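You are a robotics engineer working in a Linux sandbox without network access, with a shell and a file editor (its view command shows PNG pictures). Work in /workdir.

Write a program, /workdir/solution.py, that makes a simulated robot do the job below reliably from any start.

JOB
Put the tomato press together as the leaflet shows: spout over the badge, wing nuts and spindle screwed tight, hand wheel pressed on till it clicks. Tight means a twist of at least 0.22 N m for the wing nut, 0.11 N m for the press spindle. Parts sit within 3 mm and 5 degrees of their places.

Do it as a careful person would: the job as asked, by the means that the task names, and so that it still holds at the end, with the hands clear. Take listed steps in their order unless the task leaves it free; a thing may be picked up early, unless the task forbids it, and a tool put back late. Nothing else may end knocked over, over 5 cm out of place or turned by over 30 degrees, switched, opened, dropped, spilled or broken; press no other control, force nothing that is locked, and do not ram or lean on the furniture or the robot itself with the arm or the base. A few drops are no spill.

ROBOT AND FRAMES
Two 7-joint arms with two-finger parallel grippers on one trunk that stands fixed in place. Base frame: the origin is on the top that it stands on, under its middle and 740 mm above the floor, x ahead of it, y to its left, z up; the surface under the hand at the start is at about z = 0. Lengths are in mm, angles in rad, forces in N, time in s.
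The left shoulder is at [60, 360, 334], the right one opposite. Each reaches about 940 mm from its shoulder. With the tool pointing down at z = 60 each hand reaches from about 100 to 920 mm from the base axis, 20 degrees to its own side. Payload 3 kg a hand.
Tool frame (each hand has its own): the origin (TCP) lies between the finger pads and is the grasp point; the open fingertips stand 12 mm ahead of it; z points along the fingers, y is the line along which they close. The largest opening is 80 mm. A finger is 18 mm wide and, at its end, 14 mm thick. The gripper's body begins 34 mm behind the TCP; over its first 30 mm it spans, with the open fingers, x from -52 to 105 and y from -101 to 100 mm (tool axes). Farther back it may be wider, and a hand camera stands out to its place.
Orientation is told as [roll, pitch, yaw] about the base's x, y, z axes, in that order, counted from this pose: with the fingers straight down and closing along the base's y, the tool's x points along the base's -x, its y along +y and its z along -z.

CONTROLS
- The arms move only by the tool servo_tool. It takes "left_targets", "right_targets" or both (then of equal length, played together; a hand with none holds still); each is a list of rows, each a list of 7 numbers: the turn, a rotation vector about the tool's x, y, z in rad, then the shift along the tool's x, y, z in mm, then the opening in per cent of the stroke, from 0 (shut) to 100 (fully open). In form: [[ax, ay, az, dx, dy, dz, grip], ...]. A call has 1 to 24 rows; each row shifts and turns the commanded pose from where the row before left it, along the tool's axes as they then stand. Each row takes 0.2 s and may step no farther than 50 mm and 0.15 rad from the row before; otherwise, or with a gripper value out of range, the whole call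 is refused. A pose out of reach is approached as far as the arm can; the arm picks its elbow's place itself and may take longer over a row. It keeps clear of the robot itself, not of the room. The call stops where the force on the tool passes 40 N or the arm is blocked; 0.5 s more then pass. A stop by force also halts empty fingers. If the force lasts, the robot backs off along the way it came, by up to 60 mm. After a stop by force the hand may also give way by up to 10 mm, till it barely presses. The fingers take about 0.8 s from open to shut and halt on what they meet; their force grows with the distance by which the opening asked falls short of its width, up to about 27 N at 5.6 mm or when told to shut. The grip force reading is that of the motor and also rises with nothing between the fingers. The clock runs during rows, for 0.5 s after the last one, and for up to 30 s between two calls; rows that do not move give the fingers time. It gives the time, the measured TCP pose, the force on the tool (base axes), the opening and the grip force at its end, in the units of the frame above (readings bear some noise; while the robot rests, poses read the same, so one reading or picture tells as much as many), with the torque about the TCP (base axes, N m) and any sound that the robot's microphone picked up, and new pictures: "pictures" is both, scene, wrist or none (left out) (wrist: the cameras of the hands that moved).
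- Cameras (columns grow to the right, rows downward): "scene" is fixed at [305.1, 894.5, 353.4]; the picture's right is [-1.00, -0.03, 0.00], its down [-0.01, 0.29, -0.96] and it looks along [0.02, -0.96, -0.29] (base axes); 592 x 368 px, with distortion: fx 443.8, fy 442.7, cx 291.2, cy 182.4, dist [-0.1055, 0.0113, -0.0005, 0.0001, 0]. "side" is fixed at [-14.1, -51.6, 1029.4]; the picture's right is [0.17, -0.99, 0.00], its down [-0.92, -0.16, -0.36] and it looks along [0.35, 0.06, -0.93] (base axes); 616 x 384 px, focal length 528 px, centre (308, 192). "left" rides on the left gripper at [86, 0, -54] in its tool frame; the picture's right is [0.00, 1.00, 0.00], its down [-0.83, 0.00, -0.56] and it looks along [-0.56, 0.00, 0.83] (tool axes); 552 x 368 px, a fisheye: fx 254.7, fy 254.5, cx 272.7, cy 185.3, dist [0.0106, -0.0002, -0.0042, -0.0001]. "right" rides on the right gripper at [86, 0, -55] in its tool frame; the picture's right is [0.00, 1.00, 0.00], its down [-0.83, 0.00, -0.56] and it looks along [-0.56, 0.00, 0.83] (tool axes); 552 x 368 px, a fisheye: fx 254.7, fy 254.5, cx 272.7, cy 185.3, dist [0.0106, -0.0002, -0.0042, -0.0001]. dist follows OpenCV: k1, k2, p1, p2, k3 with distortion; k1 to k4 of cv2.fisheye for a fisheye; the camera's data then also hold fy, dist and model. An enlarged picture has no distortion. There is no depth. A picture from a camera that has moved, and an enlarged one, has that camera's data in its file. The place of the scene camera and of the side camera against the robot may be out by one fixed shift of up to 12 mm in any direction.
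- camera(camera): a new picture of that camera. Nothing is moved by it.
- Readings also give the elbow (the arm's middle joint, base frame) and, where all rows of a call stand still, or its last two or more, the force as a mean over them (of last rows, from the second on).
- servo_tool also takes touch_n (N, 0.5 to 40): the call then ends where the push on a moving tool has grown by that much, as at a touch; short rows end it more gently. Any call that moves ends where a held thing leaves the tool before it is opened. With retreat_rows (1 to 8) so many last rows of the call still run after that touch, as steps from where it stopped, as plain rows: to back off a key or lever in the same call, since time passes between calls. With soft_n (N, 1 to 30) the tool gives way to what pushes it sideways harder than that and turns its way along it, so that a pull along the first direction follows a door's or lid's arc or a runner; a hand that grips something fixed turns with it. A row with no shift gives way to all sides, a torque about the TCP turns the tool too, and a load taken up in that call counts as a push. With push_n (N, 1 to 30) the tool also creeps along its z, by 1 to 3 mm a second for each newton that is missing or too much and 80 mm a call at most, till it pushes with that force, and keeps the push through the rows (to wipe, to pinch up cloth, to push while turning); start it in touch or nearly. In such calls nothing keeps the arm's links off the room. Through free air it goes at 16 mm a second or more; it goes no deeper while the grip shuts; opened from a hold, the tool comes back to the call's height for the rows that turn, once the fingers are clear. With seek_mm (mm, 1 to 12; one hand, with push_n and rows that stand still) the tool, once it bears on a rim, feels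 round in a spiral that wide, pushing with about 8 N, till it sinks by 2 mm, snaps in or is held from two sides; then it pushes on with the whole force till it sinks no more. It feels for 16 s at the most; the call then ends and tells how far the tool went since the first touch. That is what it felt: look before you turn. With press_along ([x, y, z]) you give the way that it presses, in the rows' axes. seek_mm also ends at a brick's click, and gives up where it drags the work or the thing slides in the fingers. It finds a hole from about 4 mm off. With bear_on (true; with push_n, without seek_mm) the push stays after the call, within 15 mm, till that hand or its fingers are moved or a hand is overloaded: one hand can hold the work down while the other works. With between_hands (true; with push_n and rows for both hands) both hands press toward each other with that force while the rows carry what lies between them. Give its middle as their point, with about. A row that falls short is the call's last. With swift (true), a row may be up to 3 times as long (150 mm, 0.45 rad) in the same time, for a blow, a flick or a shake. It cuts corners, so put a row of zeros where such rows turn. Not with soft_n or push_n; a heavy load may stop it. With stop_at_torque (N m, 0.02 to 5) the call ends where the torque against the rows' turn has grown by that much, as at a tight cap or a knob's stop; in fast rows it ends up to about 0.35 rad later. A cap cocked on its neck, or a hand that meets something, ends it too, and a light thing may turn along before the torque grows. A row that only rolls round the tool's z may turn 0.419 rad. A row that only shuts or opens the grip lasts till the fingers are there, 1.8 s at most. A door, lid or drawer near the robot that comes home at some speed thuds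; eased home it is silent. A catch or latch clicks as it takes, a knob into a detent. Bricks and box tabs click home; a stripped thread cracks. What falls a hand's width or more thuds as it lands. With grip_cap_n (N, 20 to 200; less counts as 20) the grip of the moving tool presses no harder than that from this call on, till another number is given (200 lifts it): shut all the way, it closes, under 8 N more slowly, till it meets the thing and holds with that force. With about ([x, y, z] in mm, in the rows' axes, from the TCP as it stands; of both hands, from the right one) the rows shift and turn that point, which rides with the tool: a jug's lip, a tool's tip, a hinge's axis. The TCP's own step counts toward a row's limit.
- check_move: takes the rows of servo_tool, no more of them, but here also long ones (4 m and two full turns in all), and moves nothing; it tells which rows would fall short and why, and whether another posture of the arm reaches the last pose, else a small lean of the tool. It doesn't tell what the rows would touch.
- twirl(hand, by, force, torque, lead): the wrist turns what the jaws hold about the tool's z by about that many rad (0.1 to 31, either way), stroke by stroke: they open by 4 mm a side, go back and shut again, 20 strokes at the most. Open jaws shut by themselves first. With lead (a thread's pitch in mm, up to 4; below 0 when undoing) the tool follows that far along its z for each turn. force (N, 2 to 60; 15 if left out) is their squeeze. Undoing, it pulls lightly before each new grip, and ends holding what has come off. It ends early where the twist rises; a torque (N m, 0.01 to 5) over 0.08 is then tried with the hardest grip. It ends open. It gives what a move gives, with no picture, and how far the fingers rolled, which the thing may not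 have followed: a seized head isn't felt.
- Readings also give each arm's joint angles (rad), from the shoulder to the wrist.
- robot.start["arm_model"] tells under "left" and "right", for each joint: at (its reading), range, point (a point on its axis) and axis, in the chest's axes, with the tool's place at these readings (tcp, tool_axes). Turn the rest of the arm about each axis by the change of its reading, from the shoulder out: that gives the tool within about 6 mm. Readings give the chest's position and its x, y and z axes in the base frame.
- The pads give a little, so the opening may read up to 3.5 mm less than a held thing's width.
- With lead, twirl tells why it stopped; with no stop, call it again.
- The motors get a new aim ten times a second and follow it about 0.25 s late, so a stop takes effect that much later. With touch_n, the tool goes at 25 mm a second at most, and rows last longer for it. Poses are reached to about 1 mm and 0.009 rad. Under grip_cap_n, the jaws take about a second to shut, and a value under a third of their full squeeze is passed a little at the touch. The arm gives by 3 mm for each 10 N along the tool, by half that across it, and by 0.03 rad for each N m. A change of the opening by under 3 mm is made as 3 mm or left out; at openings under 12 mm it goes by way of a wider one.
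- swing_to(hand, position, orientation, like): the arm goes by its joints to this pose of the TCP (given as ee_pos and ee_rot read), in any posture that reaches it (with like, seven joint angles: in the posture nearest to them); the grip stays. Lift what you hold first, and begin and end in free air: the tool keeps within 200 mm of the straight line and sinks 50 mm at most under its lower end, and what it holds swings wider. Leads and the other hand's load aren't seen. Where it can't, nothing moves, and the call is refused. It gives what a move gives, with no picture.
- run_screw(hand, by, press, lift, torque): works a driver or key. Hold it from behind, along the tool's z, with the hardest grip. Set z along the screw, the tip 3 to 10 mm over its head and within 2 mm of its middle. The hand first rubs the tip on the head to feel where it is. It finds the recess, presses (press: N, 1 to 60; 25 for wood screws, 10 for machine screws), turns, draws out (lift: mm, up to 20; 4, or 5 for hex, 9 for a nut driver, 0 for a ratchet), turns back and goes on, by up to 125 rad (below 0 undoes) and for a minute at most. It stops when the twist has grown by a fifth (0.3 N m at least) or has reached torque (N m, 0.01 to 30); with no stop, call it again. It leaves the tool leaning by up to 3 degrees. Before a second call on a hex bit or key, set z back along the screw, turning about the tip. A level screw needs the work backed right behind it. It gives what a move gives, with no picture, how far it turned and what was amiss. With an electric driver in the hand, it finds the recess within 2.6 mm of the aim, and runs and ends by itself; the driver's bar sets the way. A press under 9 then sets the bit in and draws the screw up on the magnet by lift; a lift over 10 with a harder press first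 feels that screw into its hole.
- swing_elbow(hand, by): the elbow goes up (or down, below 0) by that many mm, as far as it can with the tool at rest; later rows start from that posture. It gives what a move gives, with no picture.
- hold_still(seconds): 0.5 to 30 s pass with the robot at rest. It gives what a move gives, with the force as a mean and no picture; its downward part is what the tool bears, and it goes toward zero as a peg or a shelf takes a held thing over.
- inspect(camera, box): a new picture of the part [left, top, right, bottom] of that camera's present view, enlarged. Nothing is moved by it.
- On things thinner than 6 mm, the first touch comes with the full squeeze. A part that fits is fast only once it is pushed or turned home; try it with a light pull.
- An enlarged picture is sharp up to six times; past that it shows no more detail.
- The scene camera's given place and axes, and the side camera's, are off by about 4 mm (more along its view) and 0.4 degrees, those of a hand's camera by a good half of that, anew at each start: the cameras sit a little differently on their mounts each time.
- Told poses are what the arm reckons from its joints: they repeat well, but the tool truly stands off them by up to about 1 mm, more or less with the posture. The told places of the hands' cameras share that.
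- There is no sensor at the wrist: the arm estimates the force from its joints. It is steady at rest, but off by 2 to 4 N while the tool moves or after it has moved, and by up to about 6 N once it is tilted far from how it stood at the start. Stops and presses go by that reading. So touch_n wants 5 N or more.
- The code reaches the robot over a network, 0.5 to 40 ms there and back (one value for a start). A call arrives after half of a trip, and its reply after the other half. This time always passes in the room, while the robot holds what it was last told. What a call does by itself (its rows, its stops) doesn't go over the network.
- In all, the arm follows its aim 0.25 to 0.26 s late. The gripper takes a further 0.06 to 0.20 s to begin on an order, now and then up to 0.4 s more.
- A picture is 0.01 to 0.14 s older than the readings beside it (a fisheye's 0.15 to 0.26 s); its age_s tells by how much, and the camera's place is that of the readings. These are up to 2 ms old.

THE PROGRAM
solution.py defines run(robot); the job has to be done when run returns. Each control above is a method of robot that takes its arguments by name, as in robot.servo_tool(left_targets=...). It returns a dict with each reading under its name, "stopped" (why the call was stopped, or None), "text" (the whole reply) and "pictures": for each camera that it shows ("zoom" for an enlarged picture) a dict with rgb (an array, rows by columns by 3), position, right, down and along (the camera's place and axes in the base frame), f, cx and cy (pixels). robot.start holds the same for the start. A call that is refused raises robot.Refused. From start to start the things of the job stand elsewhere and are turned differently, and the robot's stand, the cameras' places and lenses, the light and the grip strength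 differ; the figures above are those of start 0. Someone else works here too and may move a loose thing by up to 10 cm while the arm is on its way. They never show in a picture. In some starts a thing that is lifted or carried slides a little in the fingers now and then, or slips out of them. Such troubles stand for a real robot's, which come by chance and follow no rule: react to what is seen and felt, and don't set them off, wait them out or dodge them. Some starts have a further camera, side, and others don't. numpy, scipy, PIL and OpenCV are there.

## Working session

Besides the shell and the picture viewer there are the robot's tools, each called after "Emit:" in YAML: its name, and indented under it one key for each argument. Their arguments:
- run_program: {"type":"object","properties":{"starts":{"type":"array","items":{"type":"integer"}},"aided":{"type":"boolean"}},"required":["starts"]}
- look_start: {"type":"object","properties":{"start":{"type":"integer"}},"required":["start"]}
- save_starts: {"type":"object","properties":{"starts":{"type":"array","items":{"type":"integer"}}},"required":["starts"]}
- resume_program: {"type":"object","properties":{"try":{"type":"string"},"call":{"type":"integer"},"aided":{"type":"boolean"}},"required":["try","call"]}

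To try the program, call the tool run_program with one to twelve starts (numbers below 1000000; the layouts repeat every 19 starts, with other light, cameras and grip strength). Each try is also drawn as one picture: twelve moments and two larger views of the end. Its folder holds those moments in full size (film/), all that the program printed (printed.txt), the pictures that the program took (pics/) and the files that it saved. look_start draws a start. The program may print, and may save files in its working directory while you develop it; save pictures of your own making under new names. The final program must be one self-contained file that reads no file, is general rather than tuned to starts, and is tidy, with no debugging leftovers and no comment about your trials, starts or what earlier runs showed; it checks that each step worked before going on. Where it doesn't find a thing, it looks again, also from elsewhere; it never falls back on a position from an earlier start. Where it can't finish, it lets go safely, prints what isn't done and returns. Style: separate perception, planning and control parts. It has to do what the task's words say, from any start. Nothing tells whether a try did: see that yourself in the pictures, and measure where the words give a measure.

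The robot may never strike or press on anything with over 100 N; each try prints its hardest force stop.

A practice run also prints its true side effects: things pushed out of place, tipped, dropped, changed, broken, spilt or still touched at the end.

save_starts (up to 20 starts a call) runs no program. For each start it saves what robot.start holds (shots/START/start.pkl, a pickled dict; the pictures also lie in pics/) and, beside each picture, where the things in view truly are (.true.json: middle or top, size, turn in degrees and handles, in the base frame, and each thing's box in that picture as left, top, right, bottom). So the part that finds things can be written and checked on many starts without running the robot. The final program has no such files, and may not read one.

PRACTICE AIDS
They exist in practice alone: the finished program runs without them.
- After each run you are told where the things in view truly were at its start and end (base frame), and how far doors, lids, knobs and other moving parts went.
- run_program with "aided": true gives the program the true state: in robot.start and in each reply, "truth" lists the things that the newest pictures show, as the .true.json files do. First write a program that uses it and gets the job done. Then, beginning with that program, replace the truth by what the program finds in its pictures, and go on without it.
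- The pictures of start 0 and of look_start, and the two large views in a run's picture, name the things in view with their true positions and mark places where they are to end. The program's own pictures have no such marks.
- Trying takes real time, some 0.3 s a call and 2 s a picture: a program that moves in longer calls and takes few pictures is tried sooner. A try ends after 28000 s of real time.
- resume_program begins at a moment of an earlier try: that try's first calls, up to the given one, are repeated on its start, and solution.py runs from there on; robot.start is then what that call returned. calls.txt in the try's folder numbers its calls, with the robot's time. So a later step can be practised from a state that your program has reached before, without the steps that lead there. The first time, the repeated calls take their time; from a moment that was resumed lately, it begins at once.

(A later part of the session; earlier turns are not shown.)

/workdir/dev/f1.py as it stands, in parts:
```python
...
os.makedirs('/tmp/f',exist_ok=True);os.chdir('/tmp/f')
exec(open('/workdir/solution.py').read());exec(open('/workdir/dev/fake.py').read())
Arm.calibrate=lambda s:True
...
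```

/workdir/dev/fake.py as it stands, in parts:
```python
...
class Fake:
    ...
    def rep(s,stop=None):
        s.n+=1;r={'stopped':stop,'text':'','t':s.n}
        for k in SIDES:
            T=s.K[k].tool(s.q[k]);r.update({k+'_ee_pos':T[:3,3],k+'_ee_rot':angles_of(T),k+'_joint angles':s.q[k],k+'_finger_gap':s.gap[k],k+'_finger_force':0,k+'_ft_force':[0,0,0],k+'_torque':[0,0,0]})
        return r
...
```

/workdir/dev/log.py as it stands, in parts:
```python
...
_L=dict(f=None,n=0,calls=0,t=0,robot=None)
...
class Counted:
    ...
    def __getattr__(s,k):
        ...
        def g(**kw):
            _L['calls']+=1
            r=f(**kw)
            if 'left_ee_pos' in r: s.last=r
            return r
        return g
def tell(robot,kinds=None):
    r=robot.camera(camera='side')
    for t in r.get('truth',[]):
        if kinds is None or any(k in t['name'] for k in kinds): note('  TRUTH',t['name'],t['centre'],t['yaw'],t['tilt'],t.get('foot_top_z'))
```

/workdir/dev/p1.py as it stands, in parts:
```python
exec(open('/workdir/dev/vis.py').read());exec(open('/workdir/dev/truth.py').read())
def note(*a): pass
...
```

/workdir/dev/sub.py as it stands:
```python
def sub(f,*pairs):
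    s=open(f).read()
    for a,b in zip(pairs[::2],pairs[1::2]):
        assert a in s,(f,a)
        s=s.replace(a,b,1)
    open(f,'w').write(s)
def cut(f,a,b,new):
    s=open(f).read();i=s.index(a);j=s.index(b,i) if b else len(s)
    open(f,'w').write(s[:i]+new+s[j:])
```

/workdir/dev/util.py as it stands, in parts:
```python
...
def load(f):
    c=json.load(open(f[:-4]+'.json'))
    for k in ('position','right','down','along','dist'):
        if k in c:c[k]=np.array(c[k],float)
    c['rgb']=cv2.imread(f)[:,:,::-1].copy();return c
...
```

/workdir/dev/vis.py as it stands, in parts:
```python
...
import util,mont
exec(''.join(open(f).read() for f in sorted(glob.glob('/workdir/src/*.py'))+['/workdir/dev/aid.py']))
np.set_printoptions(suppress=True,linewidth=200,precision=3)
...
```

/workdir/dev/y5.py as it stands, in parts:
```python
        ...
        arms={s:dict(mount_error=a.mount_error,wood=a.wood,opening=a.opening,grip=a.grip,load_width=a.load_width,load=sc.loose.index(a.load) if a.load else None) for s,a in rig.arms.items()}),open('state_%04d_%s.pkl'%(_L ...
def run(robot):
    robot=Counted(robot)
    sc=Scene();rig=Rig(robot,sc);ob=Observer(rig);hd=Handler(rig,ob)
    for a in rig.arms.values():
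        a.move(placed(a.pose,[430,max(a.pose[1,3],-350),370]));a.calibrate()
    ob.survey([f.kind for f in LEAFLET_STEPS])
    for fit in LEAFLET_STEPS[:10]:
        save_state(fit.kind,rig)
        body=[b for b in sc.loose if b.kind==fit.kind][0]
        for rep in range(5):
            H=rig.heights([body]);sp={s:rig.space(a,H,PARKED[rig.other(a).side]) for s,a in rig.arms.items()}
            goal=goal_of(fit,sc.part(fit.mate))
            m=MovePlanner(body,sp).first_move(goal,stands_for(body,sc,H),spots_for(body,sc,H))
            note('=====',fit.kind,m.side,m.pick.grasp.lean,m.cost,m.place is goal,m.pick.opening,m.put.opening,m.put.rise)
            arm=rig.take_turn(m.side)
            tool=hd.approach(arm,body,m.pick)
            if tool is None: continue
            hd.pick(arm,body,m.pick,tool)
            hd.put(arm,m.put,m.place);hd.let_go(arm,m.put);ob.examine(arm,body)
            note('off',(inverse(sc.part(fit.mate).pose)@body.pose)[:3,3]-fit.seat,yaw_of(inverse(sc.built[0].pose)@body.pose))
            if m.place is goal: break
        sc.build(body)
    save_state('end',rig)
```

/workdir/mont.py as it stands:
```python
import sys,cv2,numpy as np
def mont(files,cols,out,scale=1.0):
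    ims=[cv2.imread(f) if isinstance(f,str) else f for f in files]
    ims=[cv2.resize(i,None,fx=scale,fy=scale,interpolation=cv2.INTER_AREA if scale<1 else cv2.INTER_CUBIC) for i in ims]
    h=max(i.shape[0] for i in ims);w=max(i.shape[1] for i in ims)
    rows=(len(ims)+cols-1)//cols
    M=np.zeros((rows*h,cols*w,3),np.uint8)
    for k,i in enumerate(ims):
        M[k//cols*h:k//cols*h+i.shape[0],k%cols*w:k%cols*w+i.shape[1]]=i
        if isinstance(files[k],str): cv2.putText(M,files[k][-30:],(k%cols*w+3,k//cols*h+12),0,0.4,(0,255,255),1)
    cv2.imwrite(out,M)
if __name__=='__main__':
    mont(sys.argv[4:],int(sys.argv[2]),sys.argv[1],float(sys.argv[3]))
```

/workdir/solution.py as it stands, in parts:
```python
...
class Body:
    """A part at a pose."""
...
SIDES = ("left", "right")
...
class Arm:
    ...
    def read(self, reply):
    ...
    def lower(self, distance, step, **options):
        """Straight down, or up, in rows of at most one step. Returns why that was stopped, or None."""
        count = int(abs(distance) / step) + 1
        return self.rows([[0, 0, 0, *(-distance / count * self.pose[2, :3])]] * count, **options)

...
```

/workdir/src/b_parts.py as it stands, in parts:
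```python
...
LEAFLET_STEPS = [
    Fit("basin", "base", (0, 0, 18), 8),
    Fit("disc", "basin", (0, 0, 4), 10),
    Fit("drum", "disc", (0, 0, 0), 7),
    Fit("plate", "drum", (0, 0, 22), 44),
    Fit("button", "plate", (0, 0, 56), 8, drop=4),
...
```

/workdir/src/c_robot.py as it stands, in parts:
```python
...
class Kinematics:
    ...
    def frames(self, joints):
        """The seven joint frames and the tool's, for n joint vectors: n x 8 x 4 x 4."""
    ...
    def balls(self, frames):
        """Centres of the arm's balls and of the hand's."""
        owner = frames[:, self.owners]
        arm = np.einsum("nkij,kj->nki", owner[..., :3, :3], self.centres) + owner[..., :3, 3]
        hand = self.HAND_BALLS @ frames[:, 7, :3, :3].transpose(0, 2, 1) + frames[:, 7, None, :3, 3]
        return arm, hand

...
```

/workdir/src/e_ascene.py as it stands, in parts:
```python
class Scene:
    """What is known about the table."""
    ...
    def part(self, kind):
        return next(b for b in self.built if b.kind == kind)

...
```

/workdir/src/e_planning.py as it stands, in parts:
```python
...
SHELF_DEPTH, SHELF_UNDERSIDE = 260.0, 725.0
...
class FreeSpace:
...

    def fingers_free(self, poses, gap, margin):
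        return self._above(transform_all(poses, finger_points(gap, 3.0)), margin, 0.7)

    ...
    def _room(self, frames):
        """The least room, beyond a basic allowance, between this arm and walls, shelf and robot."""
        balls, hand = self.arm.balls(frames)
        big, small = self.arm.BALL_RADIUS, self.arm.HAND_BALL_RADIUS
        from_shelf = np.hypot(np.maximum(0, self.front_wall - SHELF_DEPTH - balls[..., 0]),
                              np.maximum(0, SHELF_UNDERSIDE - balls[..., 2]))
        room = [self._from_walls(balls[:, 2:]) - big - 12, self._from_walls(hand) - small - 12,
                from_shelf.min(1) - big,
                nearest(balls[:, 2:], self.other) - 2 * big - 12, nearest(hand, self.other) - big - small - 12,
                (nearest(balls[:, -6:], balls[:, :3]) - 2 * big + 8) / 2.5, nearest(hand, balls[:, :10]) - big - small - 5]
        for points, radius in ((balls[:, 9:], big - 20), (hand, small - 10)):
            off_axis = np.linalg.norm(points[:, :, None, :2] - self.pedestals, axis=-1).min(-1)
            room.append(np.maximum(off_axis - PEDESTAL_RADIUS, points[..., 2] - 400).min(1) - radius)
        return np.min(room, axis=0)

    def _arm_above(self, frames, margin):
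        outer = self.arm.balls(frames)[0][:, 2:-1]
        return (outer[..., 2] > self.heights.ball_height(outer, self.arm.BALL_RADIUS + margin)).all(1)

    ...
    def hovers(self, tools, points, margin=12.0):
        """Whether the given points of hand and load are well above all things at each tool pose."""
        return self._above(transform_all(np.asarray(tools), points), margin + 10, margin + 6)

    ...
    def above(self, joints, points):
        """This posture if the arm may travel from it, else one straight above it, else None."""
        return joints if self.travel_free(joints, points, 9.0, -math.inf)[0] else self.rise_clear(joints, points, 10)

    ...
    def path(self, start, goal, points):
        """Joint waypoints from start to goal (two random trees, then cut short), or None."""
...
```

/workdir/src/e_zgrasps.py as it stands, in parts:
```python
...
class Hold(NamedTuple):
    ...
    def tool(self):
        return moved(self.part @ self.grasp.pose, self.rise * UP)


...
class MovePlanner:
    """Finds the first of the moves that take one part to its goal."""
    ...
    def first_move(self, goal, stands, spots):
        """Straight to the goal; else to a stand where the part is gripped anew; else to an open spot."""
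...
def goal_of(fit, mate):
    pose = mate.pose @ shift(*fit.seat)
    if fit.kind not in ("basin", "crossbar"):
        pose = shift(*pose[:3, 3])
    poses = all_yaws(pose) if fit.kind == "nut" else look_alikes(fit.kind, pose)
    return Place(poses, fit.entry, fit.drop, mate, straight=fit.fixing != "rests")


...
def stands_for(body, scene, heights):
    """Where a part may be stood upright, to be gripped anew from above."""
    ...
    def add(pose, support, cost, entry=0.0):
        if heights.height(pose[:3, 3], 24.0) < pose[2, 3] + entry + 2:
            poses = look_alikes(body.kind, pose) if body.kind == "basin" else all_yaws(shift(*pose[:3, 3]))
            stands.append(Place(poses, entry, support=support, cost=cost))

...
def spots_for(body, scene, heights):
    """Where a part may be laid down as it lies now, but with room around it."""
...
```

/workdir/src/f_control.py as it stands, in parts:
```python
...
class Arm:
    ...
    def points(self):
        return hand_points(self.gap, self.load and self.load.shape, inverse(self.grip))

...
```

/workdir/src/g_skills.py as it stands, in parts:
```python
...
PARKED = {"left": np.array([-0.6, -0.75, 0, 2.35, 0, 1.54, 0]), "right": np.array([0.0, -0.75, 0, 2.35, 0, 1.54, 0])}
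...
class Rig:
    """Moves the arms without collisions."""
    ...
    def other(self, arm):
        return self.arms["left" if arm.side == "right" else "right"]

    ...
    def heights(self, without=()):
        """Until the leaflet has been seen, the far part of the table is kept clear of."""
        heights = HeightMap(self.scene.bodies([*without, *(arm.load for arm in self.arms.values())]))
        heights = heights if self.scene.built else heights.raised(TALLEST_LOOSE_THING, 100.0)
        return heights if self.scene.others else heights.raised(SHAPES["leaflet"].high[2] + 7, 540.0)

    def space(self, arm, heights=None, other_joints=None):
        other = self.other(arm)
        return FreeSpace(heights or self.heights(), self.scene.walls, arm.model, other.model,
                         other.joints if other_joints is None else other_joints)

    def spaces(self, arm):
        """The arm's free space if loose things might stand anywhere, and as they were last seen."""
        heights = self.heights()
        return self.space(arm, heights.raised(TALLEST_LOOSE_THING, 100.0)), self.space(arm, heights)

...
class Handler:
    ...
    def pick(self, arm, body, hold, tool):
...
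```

```bash
cd /workdir; cat runs/021_start23/log.txt | cut -c1-220 | grep -v survey; tail -8 runs/021_start23/calls.txt | cut -c1-400
```

```text
[9] mount left [0.07 0.46 1.95] 0.836
[18] mount right [-1.52 -0.73 -1.68] 0.837
[56] edge 0 744.000 0.078
[56] edge 1 -586.000 0.168
[56] leaflet [(np.float64(0.69), array([618.00,  75.00, 134.00]), 0), (np.float64(0.32), array([302.00, 395.00, 132.00]), 0)]
[56] drying board [(np.float64(0.74), array([344.00, 335.00,   4.00]), 0), (np.float64(0.48), array([ 322.00, -219.00,    1.00]), 0)]
[56] peg board [(np.float64(0.66), array([ 340.00, -201.00,   19.00]), 0)]
[56] base [(np.float64(0.72), array([297.00,  57.00,  76.00]), 0)]
[56] crossbar [(np.float64(0.75), array([ 430.00, -201.00,   19.00]), 0), (np.float64(0.1), array([352.00, 500.00,  13.00]), 0)]
[56] basin [(np.float64(0.69), array([402.00, 411.00,  19.00]), 0), (np.float64(0.31), array([425.00, 230.00,  22.00]), 0)]
[56] drum [(np.float64(0.75), array([415.00, 255.00,  39.00]), 0), (np.float64(0.29), array([254.00, 422.00,  39.00]), 0)]
[56] plate [(np.float64(0.82), array([270.00, 261.00,  38.00]), 0), (np.float64(0.14), array([318.00, 527.00,  37.00]), 0)]
[56] disc [(np.float64(0.71), array([257.00, 415.00,  19.00]), 0), (np.float64(0.41), array([415.00, 256.00,  19.00]), 0)]
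[56] wheel [(np.float64(0.7), array([ 337.00, -329.00,   18.00]), 0), (np.float64(0.4), array([265.00, 395.00,  20.00]), 0)]
[56] spindle [(np.float64(0.62), array([ 232.00, -211.00,   19.00]), 89), (np.float64(0.37), array([ 238.00, -193.00,   11.00]), 64)]
[56] button [(np.float64(0.5), array([ 207.00, -131.00,    8.00]), 180), (np.float64(0.25), array([ 236.00, -179.00,   11.00]), 0)]
[56] nut [(np.float64(0.67), array([ 226.00, -173.00,   14.00]), 86), (np.float64(0.64), array([ 310.00, -251.00,   15.00]), 90), (np.float64(0.11), array([ 218.00, -128.00,   10.00]), 0)]
[56] ===== basin left 0.000 1.364 True 22.000 22.000 0.000
[68] examine basin [400.67 410.40  19.66] 0.000 moved [-1.25 -0.20 -1.34] 0.746
[69] settle 0 [-0.12 -0.55 -0.04] 0.005
[70] down False [ 0.22  0.25 -0.16] [ 2.10 -0.60  4.30]
[71] shut 9.200 [ 0.42  0.45 -0.16] [2.00 1.00 3.80]
[75] grip basin 9.200 [ 0.04  0.30 -0.04] [ 0.00 -0.00  0.11] 0.693
[86] press [297.77  58.03  -1.07] -1.658 moved [-0.29  0.92 -1.07] 0.817
[86] support base [297.72  58.05  -1.08] moved [-0.05  0.02 -0.01] 0.773
[88] grip basin 9.200 [-0.08 -0.18  0.04] [ 0.00 -0.00 -0.09] 0.749
[91] settle 2 [-0.09  0.19 -0.35] 0.003
[92] lower None [-0.51 -0.29  4.25] [ 1.50 -0.30 -2.00] [-0.08  0.11  0.07]
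[93] lower stopped in row 8 (left hand): the force on the tool changed  [-0.11 -0.19 -0.05] [ 1.70 -0.90 -2.40] [0.03 0.26 0.02]
[94] open 22.400 [ 2.20 -0.60  0.00]
[104] press [297.53  57.94  -1.13] -1.659 moved [-0.19 -0.11 -0.05] 0.788
[104] examine basin [285.63  58.62  29.37] 0.000 moved [-0.12 -0.43 -0.55] 0.810
[104] off [ 0.21  0.10 -0.50] 0.010
[104] ===== disc left -0.524 5.431 False 35.600 35.600 0.000
[114] examine disc [255.76 414.18  18.05] 0.000 moved [-1.48 -0.84 -0.80] 0.801
[115] settle 0 [0.17 0.11 0.19] 0.004
[116] down False [ 0.73 -0.01  0.01] [ 1.60 -0.10 -0.80]
[117] shut 22.400 [ 0.73 -0.01  0.11] [ 1.80 -1.00 -0.60]
[121] grip disc 22.400 [-0.17  0.39 -0.21] [-0.00  0.00 -0.01] 0.844
[126] grip disc 22.400 [-0.29  0.21  0.11] [-0.00 -0.01  0.00] 0.820
[131] settle 4 [ 0.04 -0.28  0.02] 0.003
[132] lower None [1.06 0.38 3.58] [ 1.40 -2.40 -1.10] [ 0.12  0.13 -0.14]
[133] lower stopped in row 7 (left hand): the force on the tool changed  [ 0.52  0.07 -0.81] [-0.60 -1.00  0.70] [ 0.04 -0.05 -0.08]
[134] open 35.300 [-0.40 -1.10  0.20]
[144] examine disc [345.15 425.01  18.08] 0.000 moved [ 1.02  0.16 -1.07] 0.813
[144] off [-369.89   18.67  -13.43] -1.176
[144] ===== disc left 0.000 2.242 True 35.600 35.600 0.000
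[155] examine disc [345.83 425.31  18.00] 0.000 moved [ 0.68  0.30 -0.08] 0.822
[156] settle 0 [ 0.13  0.11 -0.15] 0.004
[157] down False [-0.43 -0.11 -0.75] [ 0.50 -0.60  0.50]
[158] shut 22.800 [-0.53 -0.11 -0.85] [ 0.40 -0.80  0.50]
[162] grip disc 22.800 [-0.25  0.41 -0.05] [0.00 0.00 0.00] 0.779
[179] press [296.26  58.77  -0.96] -1.637 moved [-1.27  0.83  0.17] 0.816
[179] support basin [296.39  58.44  16.66] moved [ 0.05 -0.11  0.12] 0.800
[181] grip disc 21.800 [-1.48 -0.39  0.17] [ 0.00 -0.00  0.00] 0.760
[183] settle 1 [ 0.09 -0.15  0.34] 0.003
[184] lower None [-0.32  0.22  4.86] [ 2.10  0.10 -1.40] [-0.05  0.30  0.01]
[185] lower None [-0.42  0.22  3.86] [ 0.60  0.60 -1.20] [-0.10  0.18 -0.02]
[186] lower stopped in row 7 (left hand): the force on the tool changed  [ 0.31  0.15 -0.04] [ 2.00 -0.50  2.10] [0.02 0.30 0.03]
[187] open 35.600 [ 2.20 -0.50  1.40]
[195] press [296.32  58.53  -1.13] -1.635 moved [ 0.06 -0.24 -0.16] 0.819
[195] examine disc [296.62  58.64  31.96] 0.000 moved [0.23 0.20 0.15] 0.837
[195] off [-0.45  0.15  0.32] 0.822
[195] ===== drum left 0.000 0.104 True 15.000 15.000 0.000
[207] examine drum [414.61 254.04  39.14] 0.000 moved [-0.82 -0.71 -1.86] 0.795
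[208] settle 0 [-0.01 -0.26  0.04] 0.001
[209] down False [ 0.81 -0.04 -0.14] [ 0.20 -0.90 -2.20]
[210] shut 3.300 [ 0.71  0.06 -0.14] [-0.40 -0.70 -1.80]
[214] grip drum 3.000 [-4.26  0.22  0.56] [-0.00 -0.03 -0.05] 0.817
[223] press [296.11  58.43  -1.59] -1.633 moved [-0.21 -0.10 -0.47] 0.752
[223] support disc [296.38  58.54  20.34] moved [-0.04 -0.01 -0.00] 0.609
[225] grip drum 3.000 [1.73 0.23 0.43] [0.00 0.03 0.00] 0.807
[226] settle 0 [-0.22 -0.15  0.32] 0.004
[227] lower None [ 0.84 -0.29  5.62] [2.60 1.10 3.60] [-0.11  0.31 -0.03]
[228] lower None [-0.00  0.03  3.03] [-0.50 -0.70  0.00] [ 0.06  0.05 -0.05]
[229] lower stopped in row 6 (left hand): the force on the tool changed  [ 0.93 -0.48 -1.07] [0.40 0.50 1.50] [ 0.03  0.09 -0.03]
[230] open 15.200 [0.10 0.20 1.20]
[238] press [296.68  58.77  -1.33] -1.638 moved [0.57 0.33 0.26] 0.601
[238] examine drum [298.79  58.87  52.85] 0.000 moved [ 2.44  0.37 -0.49] 0.679
[238] off [ 1.24  1.38 -0.76] -0.295
[238] ===== plate right 0.000 0.972 True 35.600 35.600 0.000
236 333.4 s servo_tool
237 334.4 s hold_still
238 334.4 s inspect
239 338.9 s servo_tool
240 340.7 s swing_to
241 342.4 s swing_to
242 343.5 s servo_tool
243 345.6 s swing_to
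```

View /workdir/runs/021_start23/film.png

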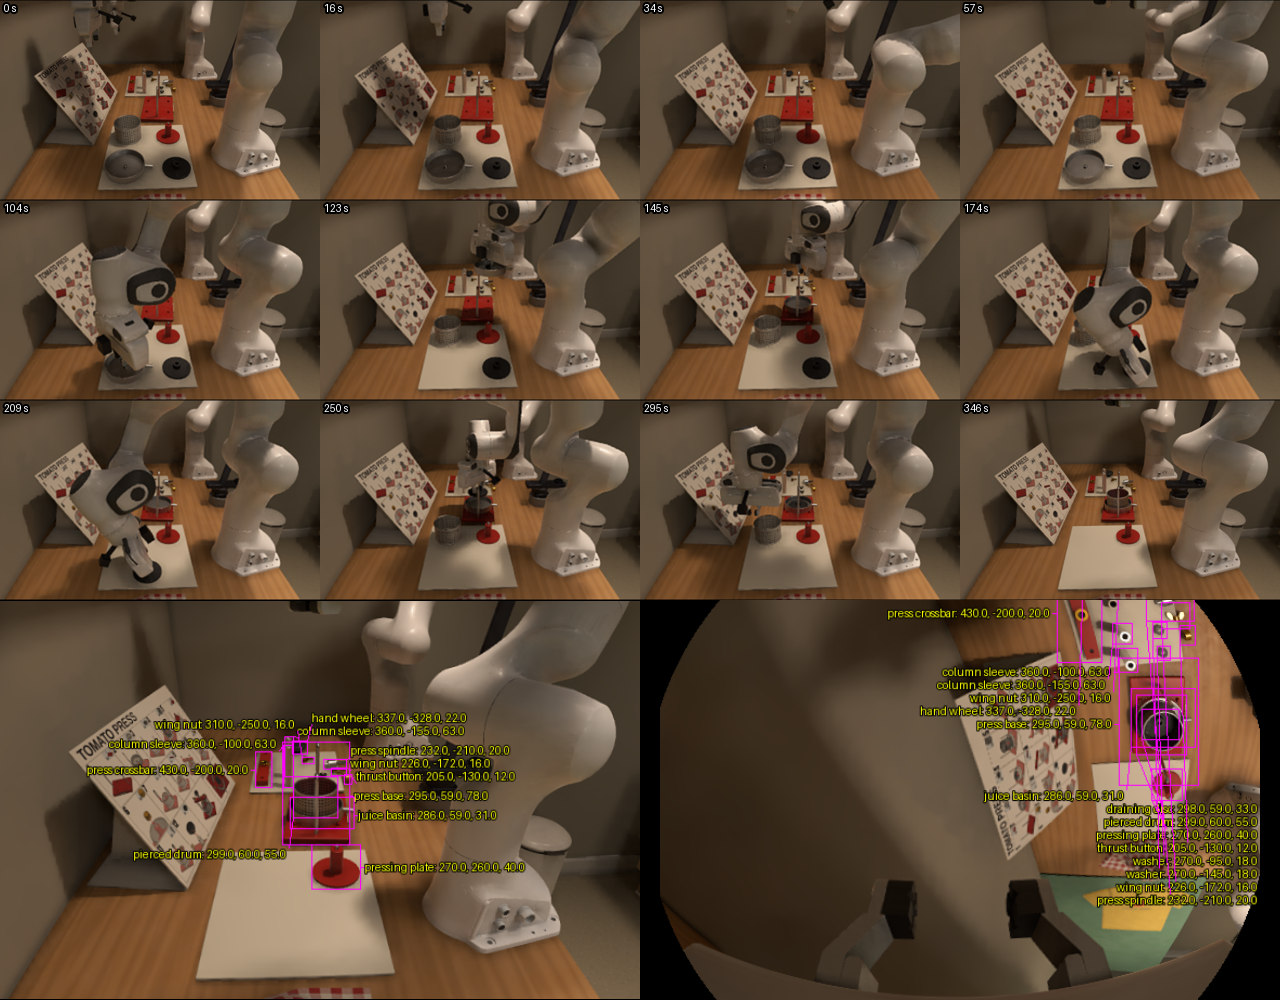

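```bash
cd /workdir && python3 - <<'E'
exec(open('dev/sub.py').read())
s=open('dev/y5.py').read()
i=s.index('def run(')
open('dev/log.py','a').write(s[:i]+'''def load_state(rig,S):
    sc=rig.scene
    def f(L):
        out=[Body(k,p) for k,p,_ in L]
        for b,x in zip(out,L): b.seat=x[2]
        return out
    sc.loose,sc.built,sc.boards,sc.others,sc.walls=f(S['loose']),f(S['built']),f(S['boards']),f(S['others']),S['walls']
    for s,a in rig.arms.items():
        for k,v in S['arms'][s].items(): setattr(a,k,v)
        a.load=None if a.load is None else sc.loose[a.load]
''')
open('dev/y5.py','w').write(s[i:])
sub('dev/log.py','''            if 'left_ee_pos' in r: s.last=r
''','''            if 'left_ee_pos' in r: s.last=r
            if _L.get('g') is None: _L['g']=open('moves.txt','w')
            side=kw.get('hand') or kw.get('camera') or ('left' if 'left_targets' in kw else 'right' if 'right_targets' in kw else None)
            if side in SIDES and k!='inspect' and side+'_ee_pos' in r: print(_L['calls'],k[:5],side[0],len(kw.get(side+'_targets',())),*[np.array(r[side+'_'+x]) for x in ('ee_pos','ee_rot','joint angles','ft_force')],r[side+'_finger_gap'],{a:b for a,b in kw.items() if a[-2:] in('_n','mm') or a=='stop_at_torque'} or '',(r['stopped'] or '')[:70],[l for l in r['text'].split('\\n') if 'sound' in l.lower() or 'heard' in l.lower()] or '',file=_L['g'],flush=True)
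''')
E
cat > dev/z1.py <<'E'
def run(robot):
    for k,v in robot.start.items():
        if 'joint' in k or 'ee_' in k or 'force' in k or k=='text': print(k,v if k!='text' else v[:600])
    for c in ('side','scene','left','right'):
        try: robot.camera(camera=c)
        except Exception as e: print(e)
E
cp dev/z1.py solution.py
```

```text
(no output)
```

Emit:
resume_program:
  try: "runs/021_start23"
  call: 243

```text
start 23: the program ran to its end; ended at 346 s after 4 calls; force stops 1, the hardest at 40 N; side effects: none; picture: runs/022_start23/film.png
truly, at the start (base frame, mm): press base middle [297.0, 57.0, 78.0], turned -95.0 degrees; juice basin middle [401.0, 410.0, 21.0], turned -90.0 degrees; draining disc middle [257.0, 415.0, 19.0], turned -90.0 degrees; pierced drum middle [415.0, 255.0, 41.0], turned -90.0 degrees; pressing plate middle [270.0, 260.0, 40.0], turned -90.0 degrees; thrust button middle [205.0, -130.0, 12.0], turned 98.0 degrees; press crossbar middle [430.0, -200.0, 20.0], turned -90.0 degrees; column sleeve middle [360.0, -100.0, 63.0], turned -90.0 degrees; washer middle [270.0, -95.0, 18.0], turned -90.0 degrees; column sleeve middle [360.0, -155.0, 63.0], turned -90.0 degrees; washer middle [270.0, -145.0, 18.0], turned -90.0 degrees; wing nut middle [226.0, -172.0, 16.0], turned 0.0 degrees; wing nut middle [310.0, -250.0, 16.0], turned -136.0 degrees; press spindle middle [232.0, -210.0, 20.0], turned -165.0 degrees; hand wheel middle [337.0, -328.0, 22.0], turned -112.0 degrees; press leaflet middle [614.0, 76.0, 133.0], turned -95.0 degrees
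truly, at the end (base frame, mm): press base middle [295.0, 59.0, 78.0], turned -93.0 degrees; juice basin middle [286.0, 59.0, 31.0], turned -93.0 degrees; draining disc middle [298.0, 59.0, 33.0], turned -20.0 degrees; pierced drum middle [299.0, 60.0, 55.0], turned -115.0 degrees; pressing plate middle [270.0, 260.0, 40.0], turned -90.0 degrees; thrust button middle [205.0, -130.0, 12.0], turned 98.0 degrees; press crossbar middle [430.0, -200.0, 20.0], turned -90.0 degrees; column sleeve middle [360.0, -100.0, 63.0], turned -90.0 degrees; washer middle [270.0, -95.0, 18.0], turned -90.0 degrees; column sleeve middle [360.0, -155.0, 63.0], turned -90.0 degrees; washer middle [270.0, -145.0, 18.0], turned -90.0 degrees; wing nut middle [226.0, -172.0, 16.0], turned 0.0 degrees; wing nut middle [310.0, -250.0, 16.0], turned -136.0 degrees; press spindle middle [232.0, -210.0, 20.0], turned -165.0 degrees; hand wheel middle [337.0, -328.0, 22.0], turned -112.0 degrees
text t: 345.6
left_ee_pos: [324.0, 540.9, 486.3]
left_ee_rot: [0.002, -0.003, 0.602]
left_ft_force: [1.3, 1.1, -0.7]
left_torque: [-0.04, 0.1, 0.04]
left_finger_gap: 15.2
left_finger_force: 0.0
left_joint angles: [-0.579, -0.75, -0.014, 2.349, -0.01, 1.539, 0.014]
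left_elbow: [-71.0, 276.1, 621.1]
right_ee_pos: [465.9, -163.4, 620.2]
right_ee_rot: [-0.415, -0.183, 1.22]
right_ft_force: [0.0, -0.1, -0.2]
right_torque: [0.26, -0.03, -0.11]
right_finger_gap: 36.0
right_finger_force: 0.1
right_joint angles: [0.347, -0.522, 0.127, 1.981, -0.126, 1.267, -0.696]
right_elbow: [-25.1, -379.9, 648.8]
chest p
left_ee_pos [324.0, 540.9, 486.3]
left_ee_rot [0.002, -0.003, 0.602]
left_ft_force [1.3, 1.1, -0.7]
left_finger_force 0.0
left_joint angles [-0.579, -0.75, -0.014, 2.349, -0.01, 1.539, 0.014]
right_ee_pos [465.9, -163.4, 620.2]
right_ee_rot [-0.415, -0.183, 1.22]
right_ft_force [0.0, -0.1, -0.2]
right_finger_force 0.1
right_joint angles [0.347, -0.522, 0.127, 1.981, -0.126, 1.267, -0.696]
```

```bash
cd /workdir && ls runs/022_start23/pics | head; cat > /tmp/t.py <<'E'
exec(open('/workdir/dev/vis.py').read());exec(open('/workdir/dev/fake.py').read())
os=__import__('os');os.chdir('/tmp/f');exec(open('/workdir/dev/log.py').read())
def note(*a): print(*a)
f=Fake(4);f.q={k:PARKED[k].copy() for k in SIDES};f.start.update(f.rep())
sc=Scene();rig=Rig(f,sc);load_state(rig,pickle.load(open('/workdir/runs/021_start23/state_0238_plate.pkl','rb')))
arm=rig.arms['right'];K=arm.model
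q=np.array([0.347, -0.522, 0.127, 1.981, -0.126, 1.267, -0.696])
print(sc.walls,K.balls(K.frames(q))[0][0][-7:],rig.space(arm)._room(K.frames(q)))
fit=LEAFLET_STEPS[3];body=[b for b in sc.loose if b.kind==fit.kind][0]
H=rig.heights([body]);sp={s:rig.space(a,H,PARKED[rig.other(a).side]) for s,a in rig.arms.items()}
goal=goal_of(fit,sc.part(fit.mate))
m=MovePlanner(body,sp).first_move(goal,stands_for(body,sc,H),spots_for(body,sc,H))
S=rig.spaces(arm);top=S[0].above(m.pick.hover,arm.points());print(m.pick.hover,top)
P=S[0].path(arm.joints,top,arm.points());print(P)
for w in np.linspace(arm.joints,P[0],9): print(w,K.tool(w)[:3,3],S[0]._room(K.frames(w)))
E
python3 /tmp/t.py; python3 mont.py v/a.jpg 2 1 runs/022_start23/pics/*[1-9]_*.png
```

```text
277_side.json
277_side.png
278_scene.json
278_scene.png
279_left.json
279_left.png
280_right.json
280_right.pngTraceback (most recent call last):
  File "/tmp/t.py", line 5, in <module>
    sc=Scene();rig=Rig(f,sc);load_state(rig,pickle.load(open('/workdir/runs/021_start23/state_0238_plate.pkl','rb')))
                   ~~~^^^^^^
  File "<string>", line 2125, in __init__
TypeError: 'Scene' object is not iterable
```

View /workdir/v/a.jpg

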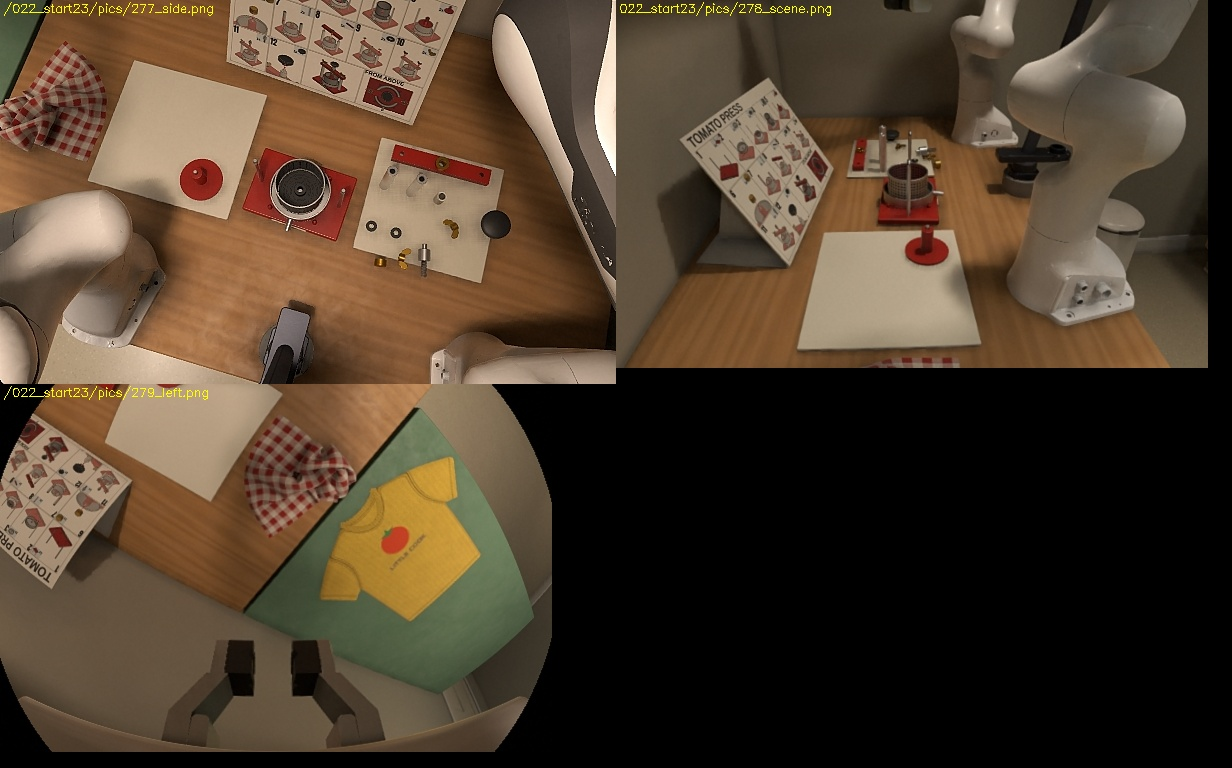

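```bash
cd /workdir && sed -i "s#+\['/workdir/dev/aid.py'\]##" dev/vis.py && python3 /tmp/t.py
```

```text
(np.float64(741.0), np.float64(-583.0)) [[ 121.85 -283.83  747.71]
 [ 169.33 -221.63  748.71]
 [ 226.51 -179.83  754.01]
 [ 277.32 -147.80  759.36]
 [ 305.97 -208.14  772.10]
 [ 368.05 -167.90  823.05]
 [ 400.81 -166.58  755.60]] [18.19]
[ 0.94  0.58  0.34  1.79 -0.25  0.81 -2.01] [ 0.92  0.50  0.36  1.78 -0.22  0.90 -2.03]
[array([ 0.81, -0.26,  0.25,  1.56, -0.30,  0.91, -1.51]), array([ 0.92,  0.50,  0.36,  1.78, -0.22,  0.90, -2.03])]
[ 0.00 -0.75  0.00  2.35  0.00  1.54  0.00] [ 379.44 -360.10  485.94] [40.88]
[ 0.10 -0.69  0.03  2.25 -0.04  1.46 -0.19] [ 415.62 -319.09  521.08] [31.15]
[ 0.20 -0.63  0.06  2.15 -0.07  1.38 -0.38] [ 444.00 -267.11  557.80] [15.82]
[ 0.30 -0.57  0.09  2.05 -0.11  1.30 -0.57] [ 461.91 -206.01  595.70] [13.14]
[ 0.40 -0.50  0.12  1.95 -0.15  1.22 -0.75] [ 467.19 -138.39  634.40] [24.21]
[ 0.50 -0.44  0.16  1.86 -0.19  1.15 -0.94] [458.43 -67.40 673.56] [45.87]
[ 0.60 -0.38  0.19  1.76 -0.22  1.07 -1.13] [435.05   3.47 712.85] [77.55]
[ 0.71 -0.32  0.22  1.66 -0.26  0.99 -1.32] [397.45  70.67 751.99] [100.99]
[ 0.81 -0.26  0.25  1.56 -0.30  0.91 -1.51] [346.96 130.82 790.71] [105.65]
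```

```bash
cd /workdir && python3 - <<'E'
exec(open('dev/sub.py').read())
sub('dev/log.py','''            if _L.get('g') is None''','''            for t in r.get('truth',[]):
                key=(t['name'],*t['centre'],t['yaw'] if t['name'].split()[-1] in('base','basin','nut','crossbar','spindle') else 0,t['tilt'])
                if key not in _L.setdefault('seen',set()):
                    if _L['calls']>60: note('    TRUTH',*key)
                    _L['seen'].add(key)
            if _L.get('g') is None''')
sub('src/e_planning.py','''        from_shelf = np.hypot(np.maximum(0, self.front_wall - SHELF_DEPTH - balls[..., 0]),
                              np.maximum(0, SHELF_UNDERSIDE - balls[..., 2]))
''','','''                from_shelf.min(1) - big,
''','''                self._from_shelf(balls) - big, self._from_shelf(hand) - small - 25,
''','''    def fingers_free(self''','''    def _from_shelf(self, points):
        return np.hypot(np.maximum(0, self.front_wall - SHELF_DEPTH - points[..., 0]),
                        np.maximum(0, SHELF_UNDERSIDE - points[..., 2])).min(1)

    def fingers_free(self''')
E
sed -n '160,182p' runs/021_start23/calls.txt | tr '\n' ';'; python3 mont.py v/a.jpg 3 0.75 runs/021_start23/s*_179.jpg runs/021_start23/s*_181.jpg runs/021_start23/s*_214.jpg runs/021_start23/s*_225.jpg runs/021_start23/s*_75.jpg
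```

```text
160 228.6 s servo_tool;161 229.6 s hold_still;162 229.6 s inspect;163 232.3 s swing_to;164 233.9 s swing_to;165 235.4 s swing_to;166 237.0 s swing_to;167 239.7 s swing_to;168 241.4 s swing_to;169 243.3 s swing_to;170 245.2 s swing_to;171 250.2 s servo_tool;172 251.8 s servo_tool;173 252.9 s hold_still;174 252.9 s inspect;175 254.3 s servo_tool;176 256.0 s servo_tool;177 257.1 s hold_still;178 257.1 s inspect;179 258.5 s servo_tool;180 260.1 s hold_still;181 260.1 s inspect;182 261.4 s servo_tool;
```

View /workdir/v/a.jpg

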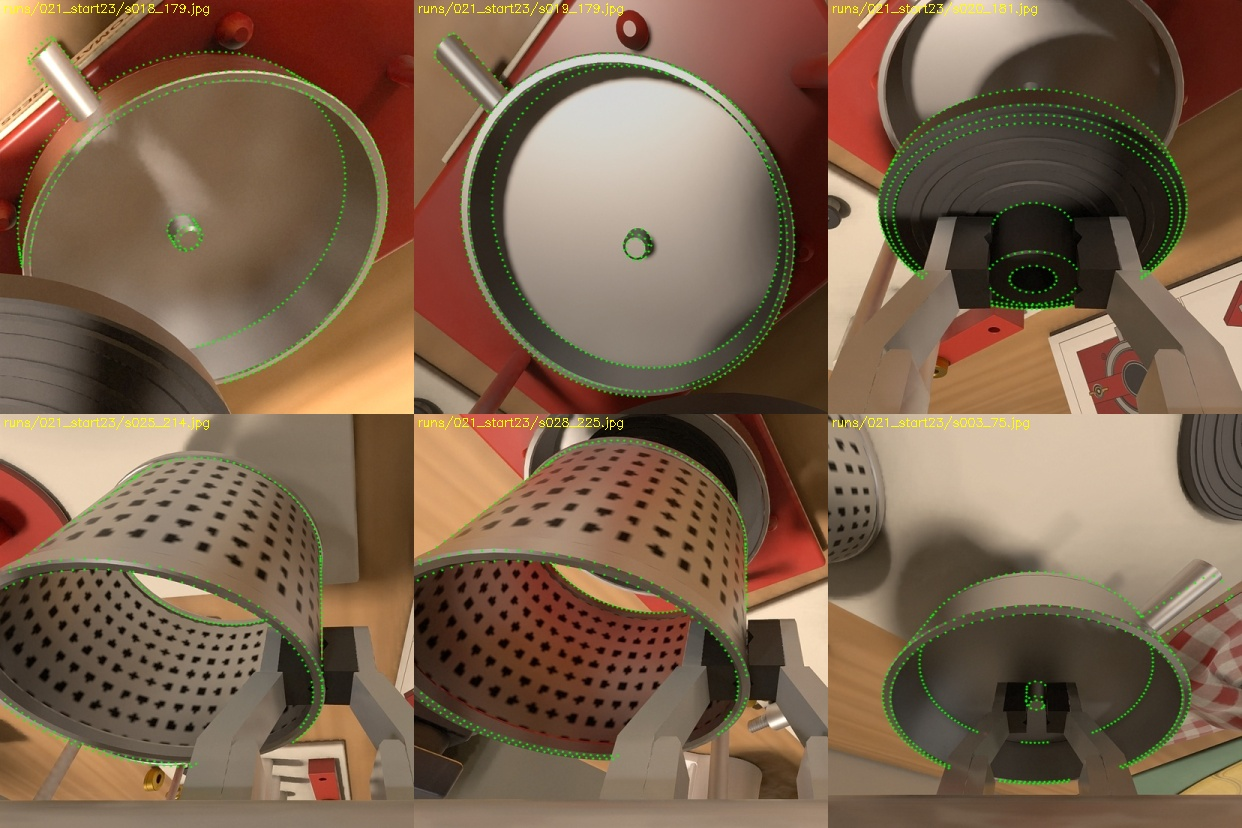

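```bash
cd /workdir && df -h . | tail -1; du -sh runs; python3 mont.py v/a.jpg 2 1.25 runs/021_start23/s*_214.jpg runs/021_start23/s*_225.jpg runs/021_start23/s*_75.jpg runs/021_start23/s*_88.jpg
```

```text
/dev/vda        252G  2.1G   80G   3% /
564M	runs
```

View /workdir/v/a.jpg

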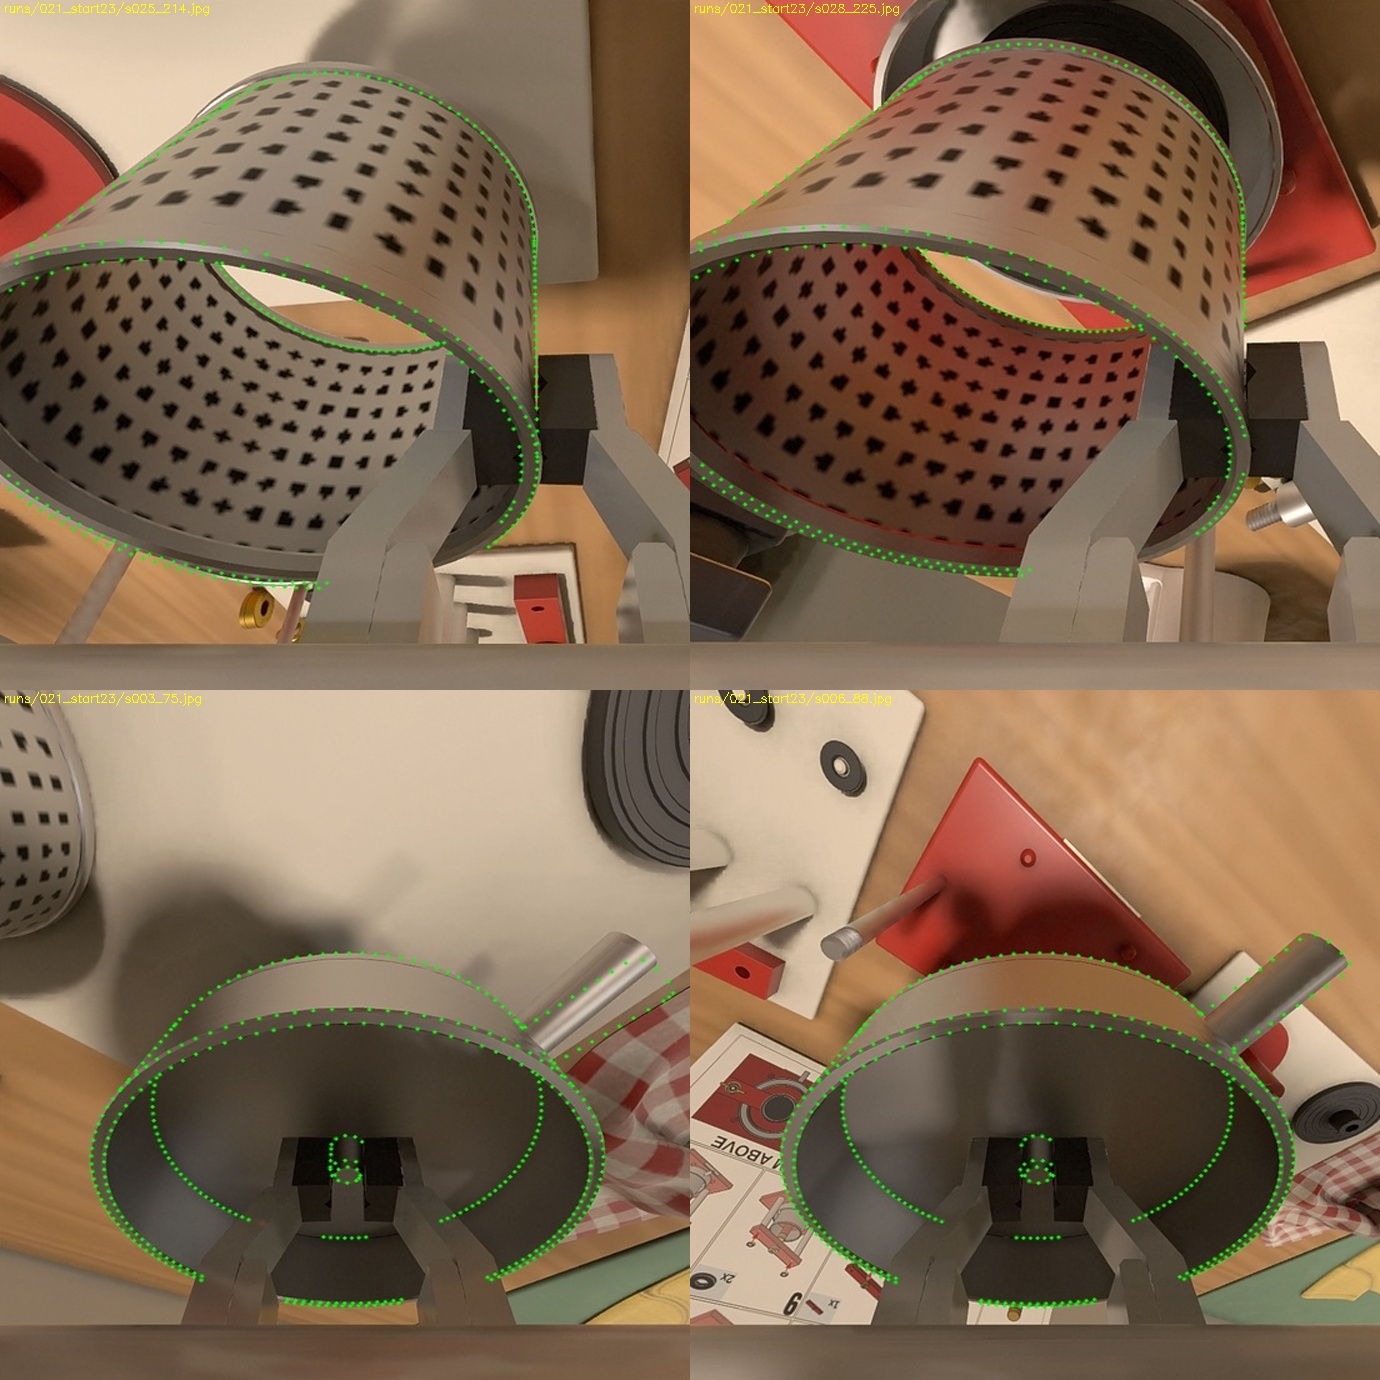

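```bash
cd /workdir && cat >> /tmp/t.py <<'E'
pts=arm.points()
for w in np.linspace(arm.joints,top,11):
    F=K.frames(w);print(K.tool(w)[:3,3],S[0]._room(F),S[0]._arm_above(F,7.),S[0].hovers(F[:,7],pts,7.),S[0]._from_shelf(K.balls(F)[0]))
E
python3 /tmp/t.py | tail -22
```

```text
[ 0.94  0.58  0.34  1.79 -0.25  0.81 -2.01] [ 0.92  0.50  0.36  1.78 -0.22  0.90 -2.03]
[array([ 0.38, -0.45,  0.18,  2.18, -0.02,  1.38, -0.72]), array([ 0.92,  0.50,  0.36,  1.78, -0.22,  0.90, -2.03])]
[ 0.00 -0.75  0.00  2.35  0.00  1.54  0.00] [ 379.44 -360.10  485.94] [40.88]
[ 0.05 -0.71  0.02  2.33 -0.00  1.52 -0.09] [ 391.40 -336.94  485.67] [30.17]
[ 0.09 -0.68  0.04  2.31 -0.00  1.50 -0.18] [ 401.77 -312.08  484.87] [21.55]
[ 0.14 -0.64  0.07  2.29 -0.01  1.48 -0.27] [ 410.33 -285.63  483.54] [15.19]
[ 0.19 -0.60  0.09  2.26 -0.01  1.46 -0.36] [ 416.90 -257.74  481.69] [11.26]
[ 0.24 -0.56  0.11  2.24 -0.01  1.44 -0.45] [ 421.30 -228.57  479.32] [9.87]
[ 0.28 -0.53  0.13  2.22 -0.01  1.42 -0.54] [ 423.37 -198.32  476.44] [11.07]
[ 0.33 -0.49  0.16  2.20 -0.01  1.40 -0.63] [ 422.94 -167.18  473.06] [14.89]
[ 0.38 -0.45  0.18  2.18 -0.02  1.38 -0.72] [ 419.89 -135.37  469.21] [21.31]
[ 379.44 -360.10  485.94] [40.88] [ True] [ True] [102.88]
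[ 417.18 -317.76  476.34] [6.65] [ True] [ True] [68.65]
[ 448.75 -265.64  461.72] [-9.69] [ True] [ True] [52.31]
[ 471.64 -204.93  442.06] [-0.87] [ True] [ True] [61.13]
[ 483.61 -137.44  417.45] [22.49] [ True] [ True] [84.49]
[482.87 -65.48 388.21] [52.16] [ True] [ True] [114.16]
[468.16   8.20 354.79] [87.58] [ True] [ True] [149.58]
[438.97  80.60 317.78] [117.16] [ True] [ True] [192.36]
[395.50 148.67 277.88] [120.35] [ True] [ True] [243.79]
[338.68 209.52 235.83] [98.87] [ True] [ True] [282.84]
[270.16 260.53 192.40] [27.06] [ True] [ True] [305.59]
```

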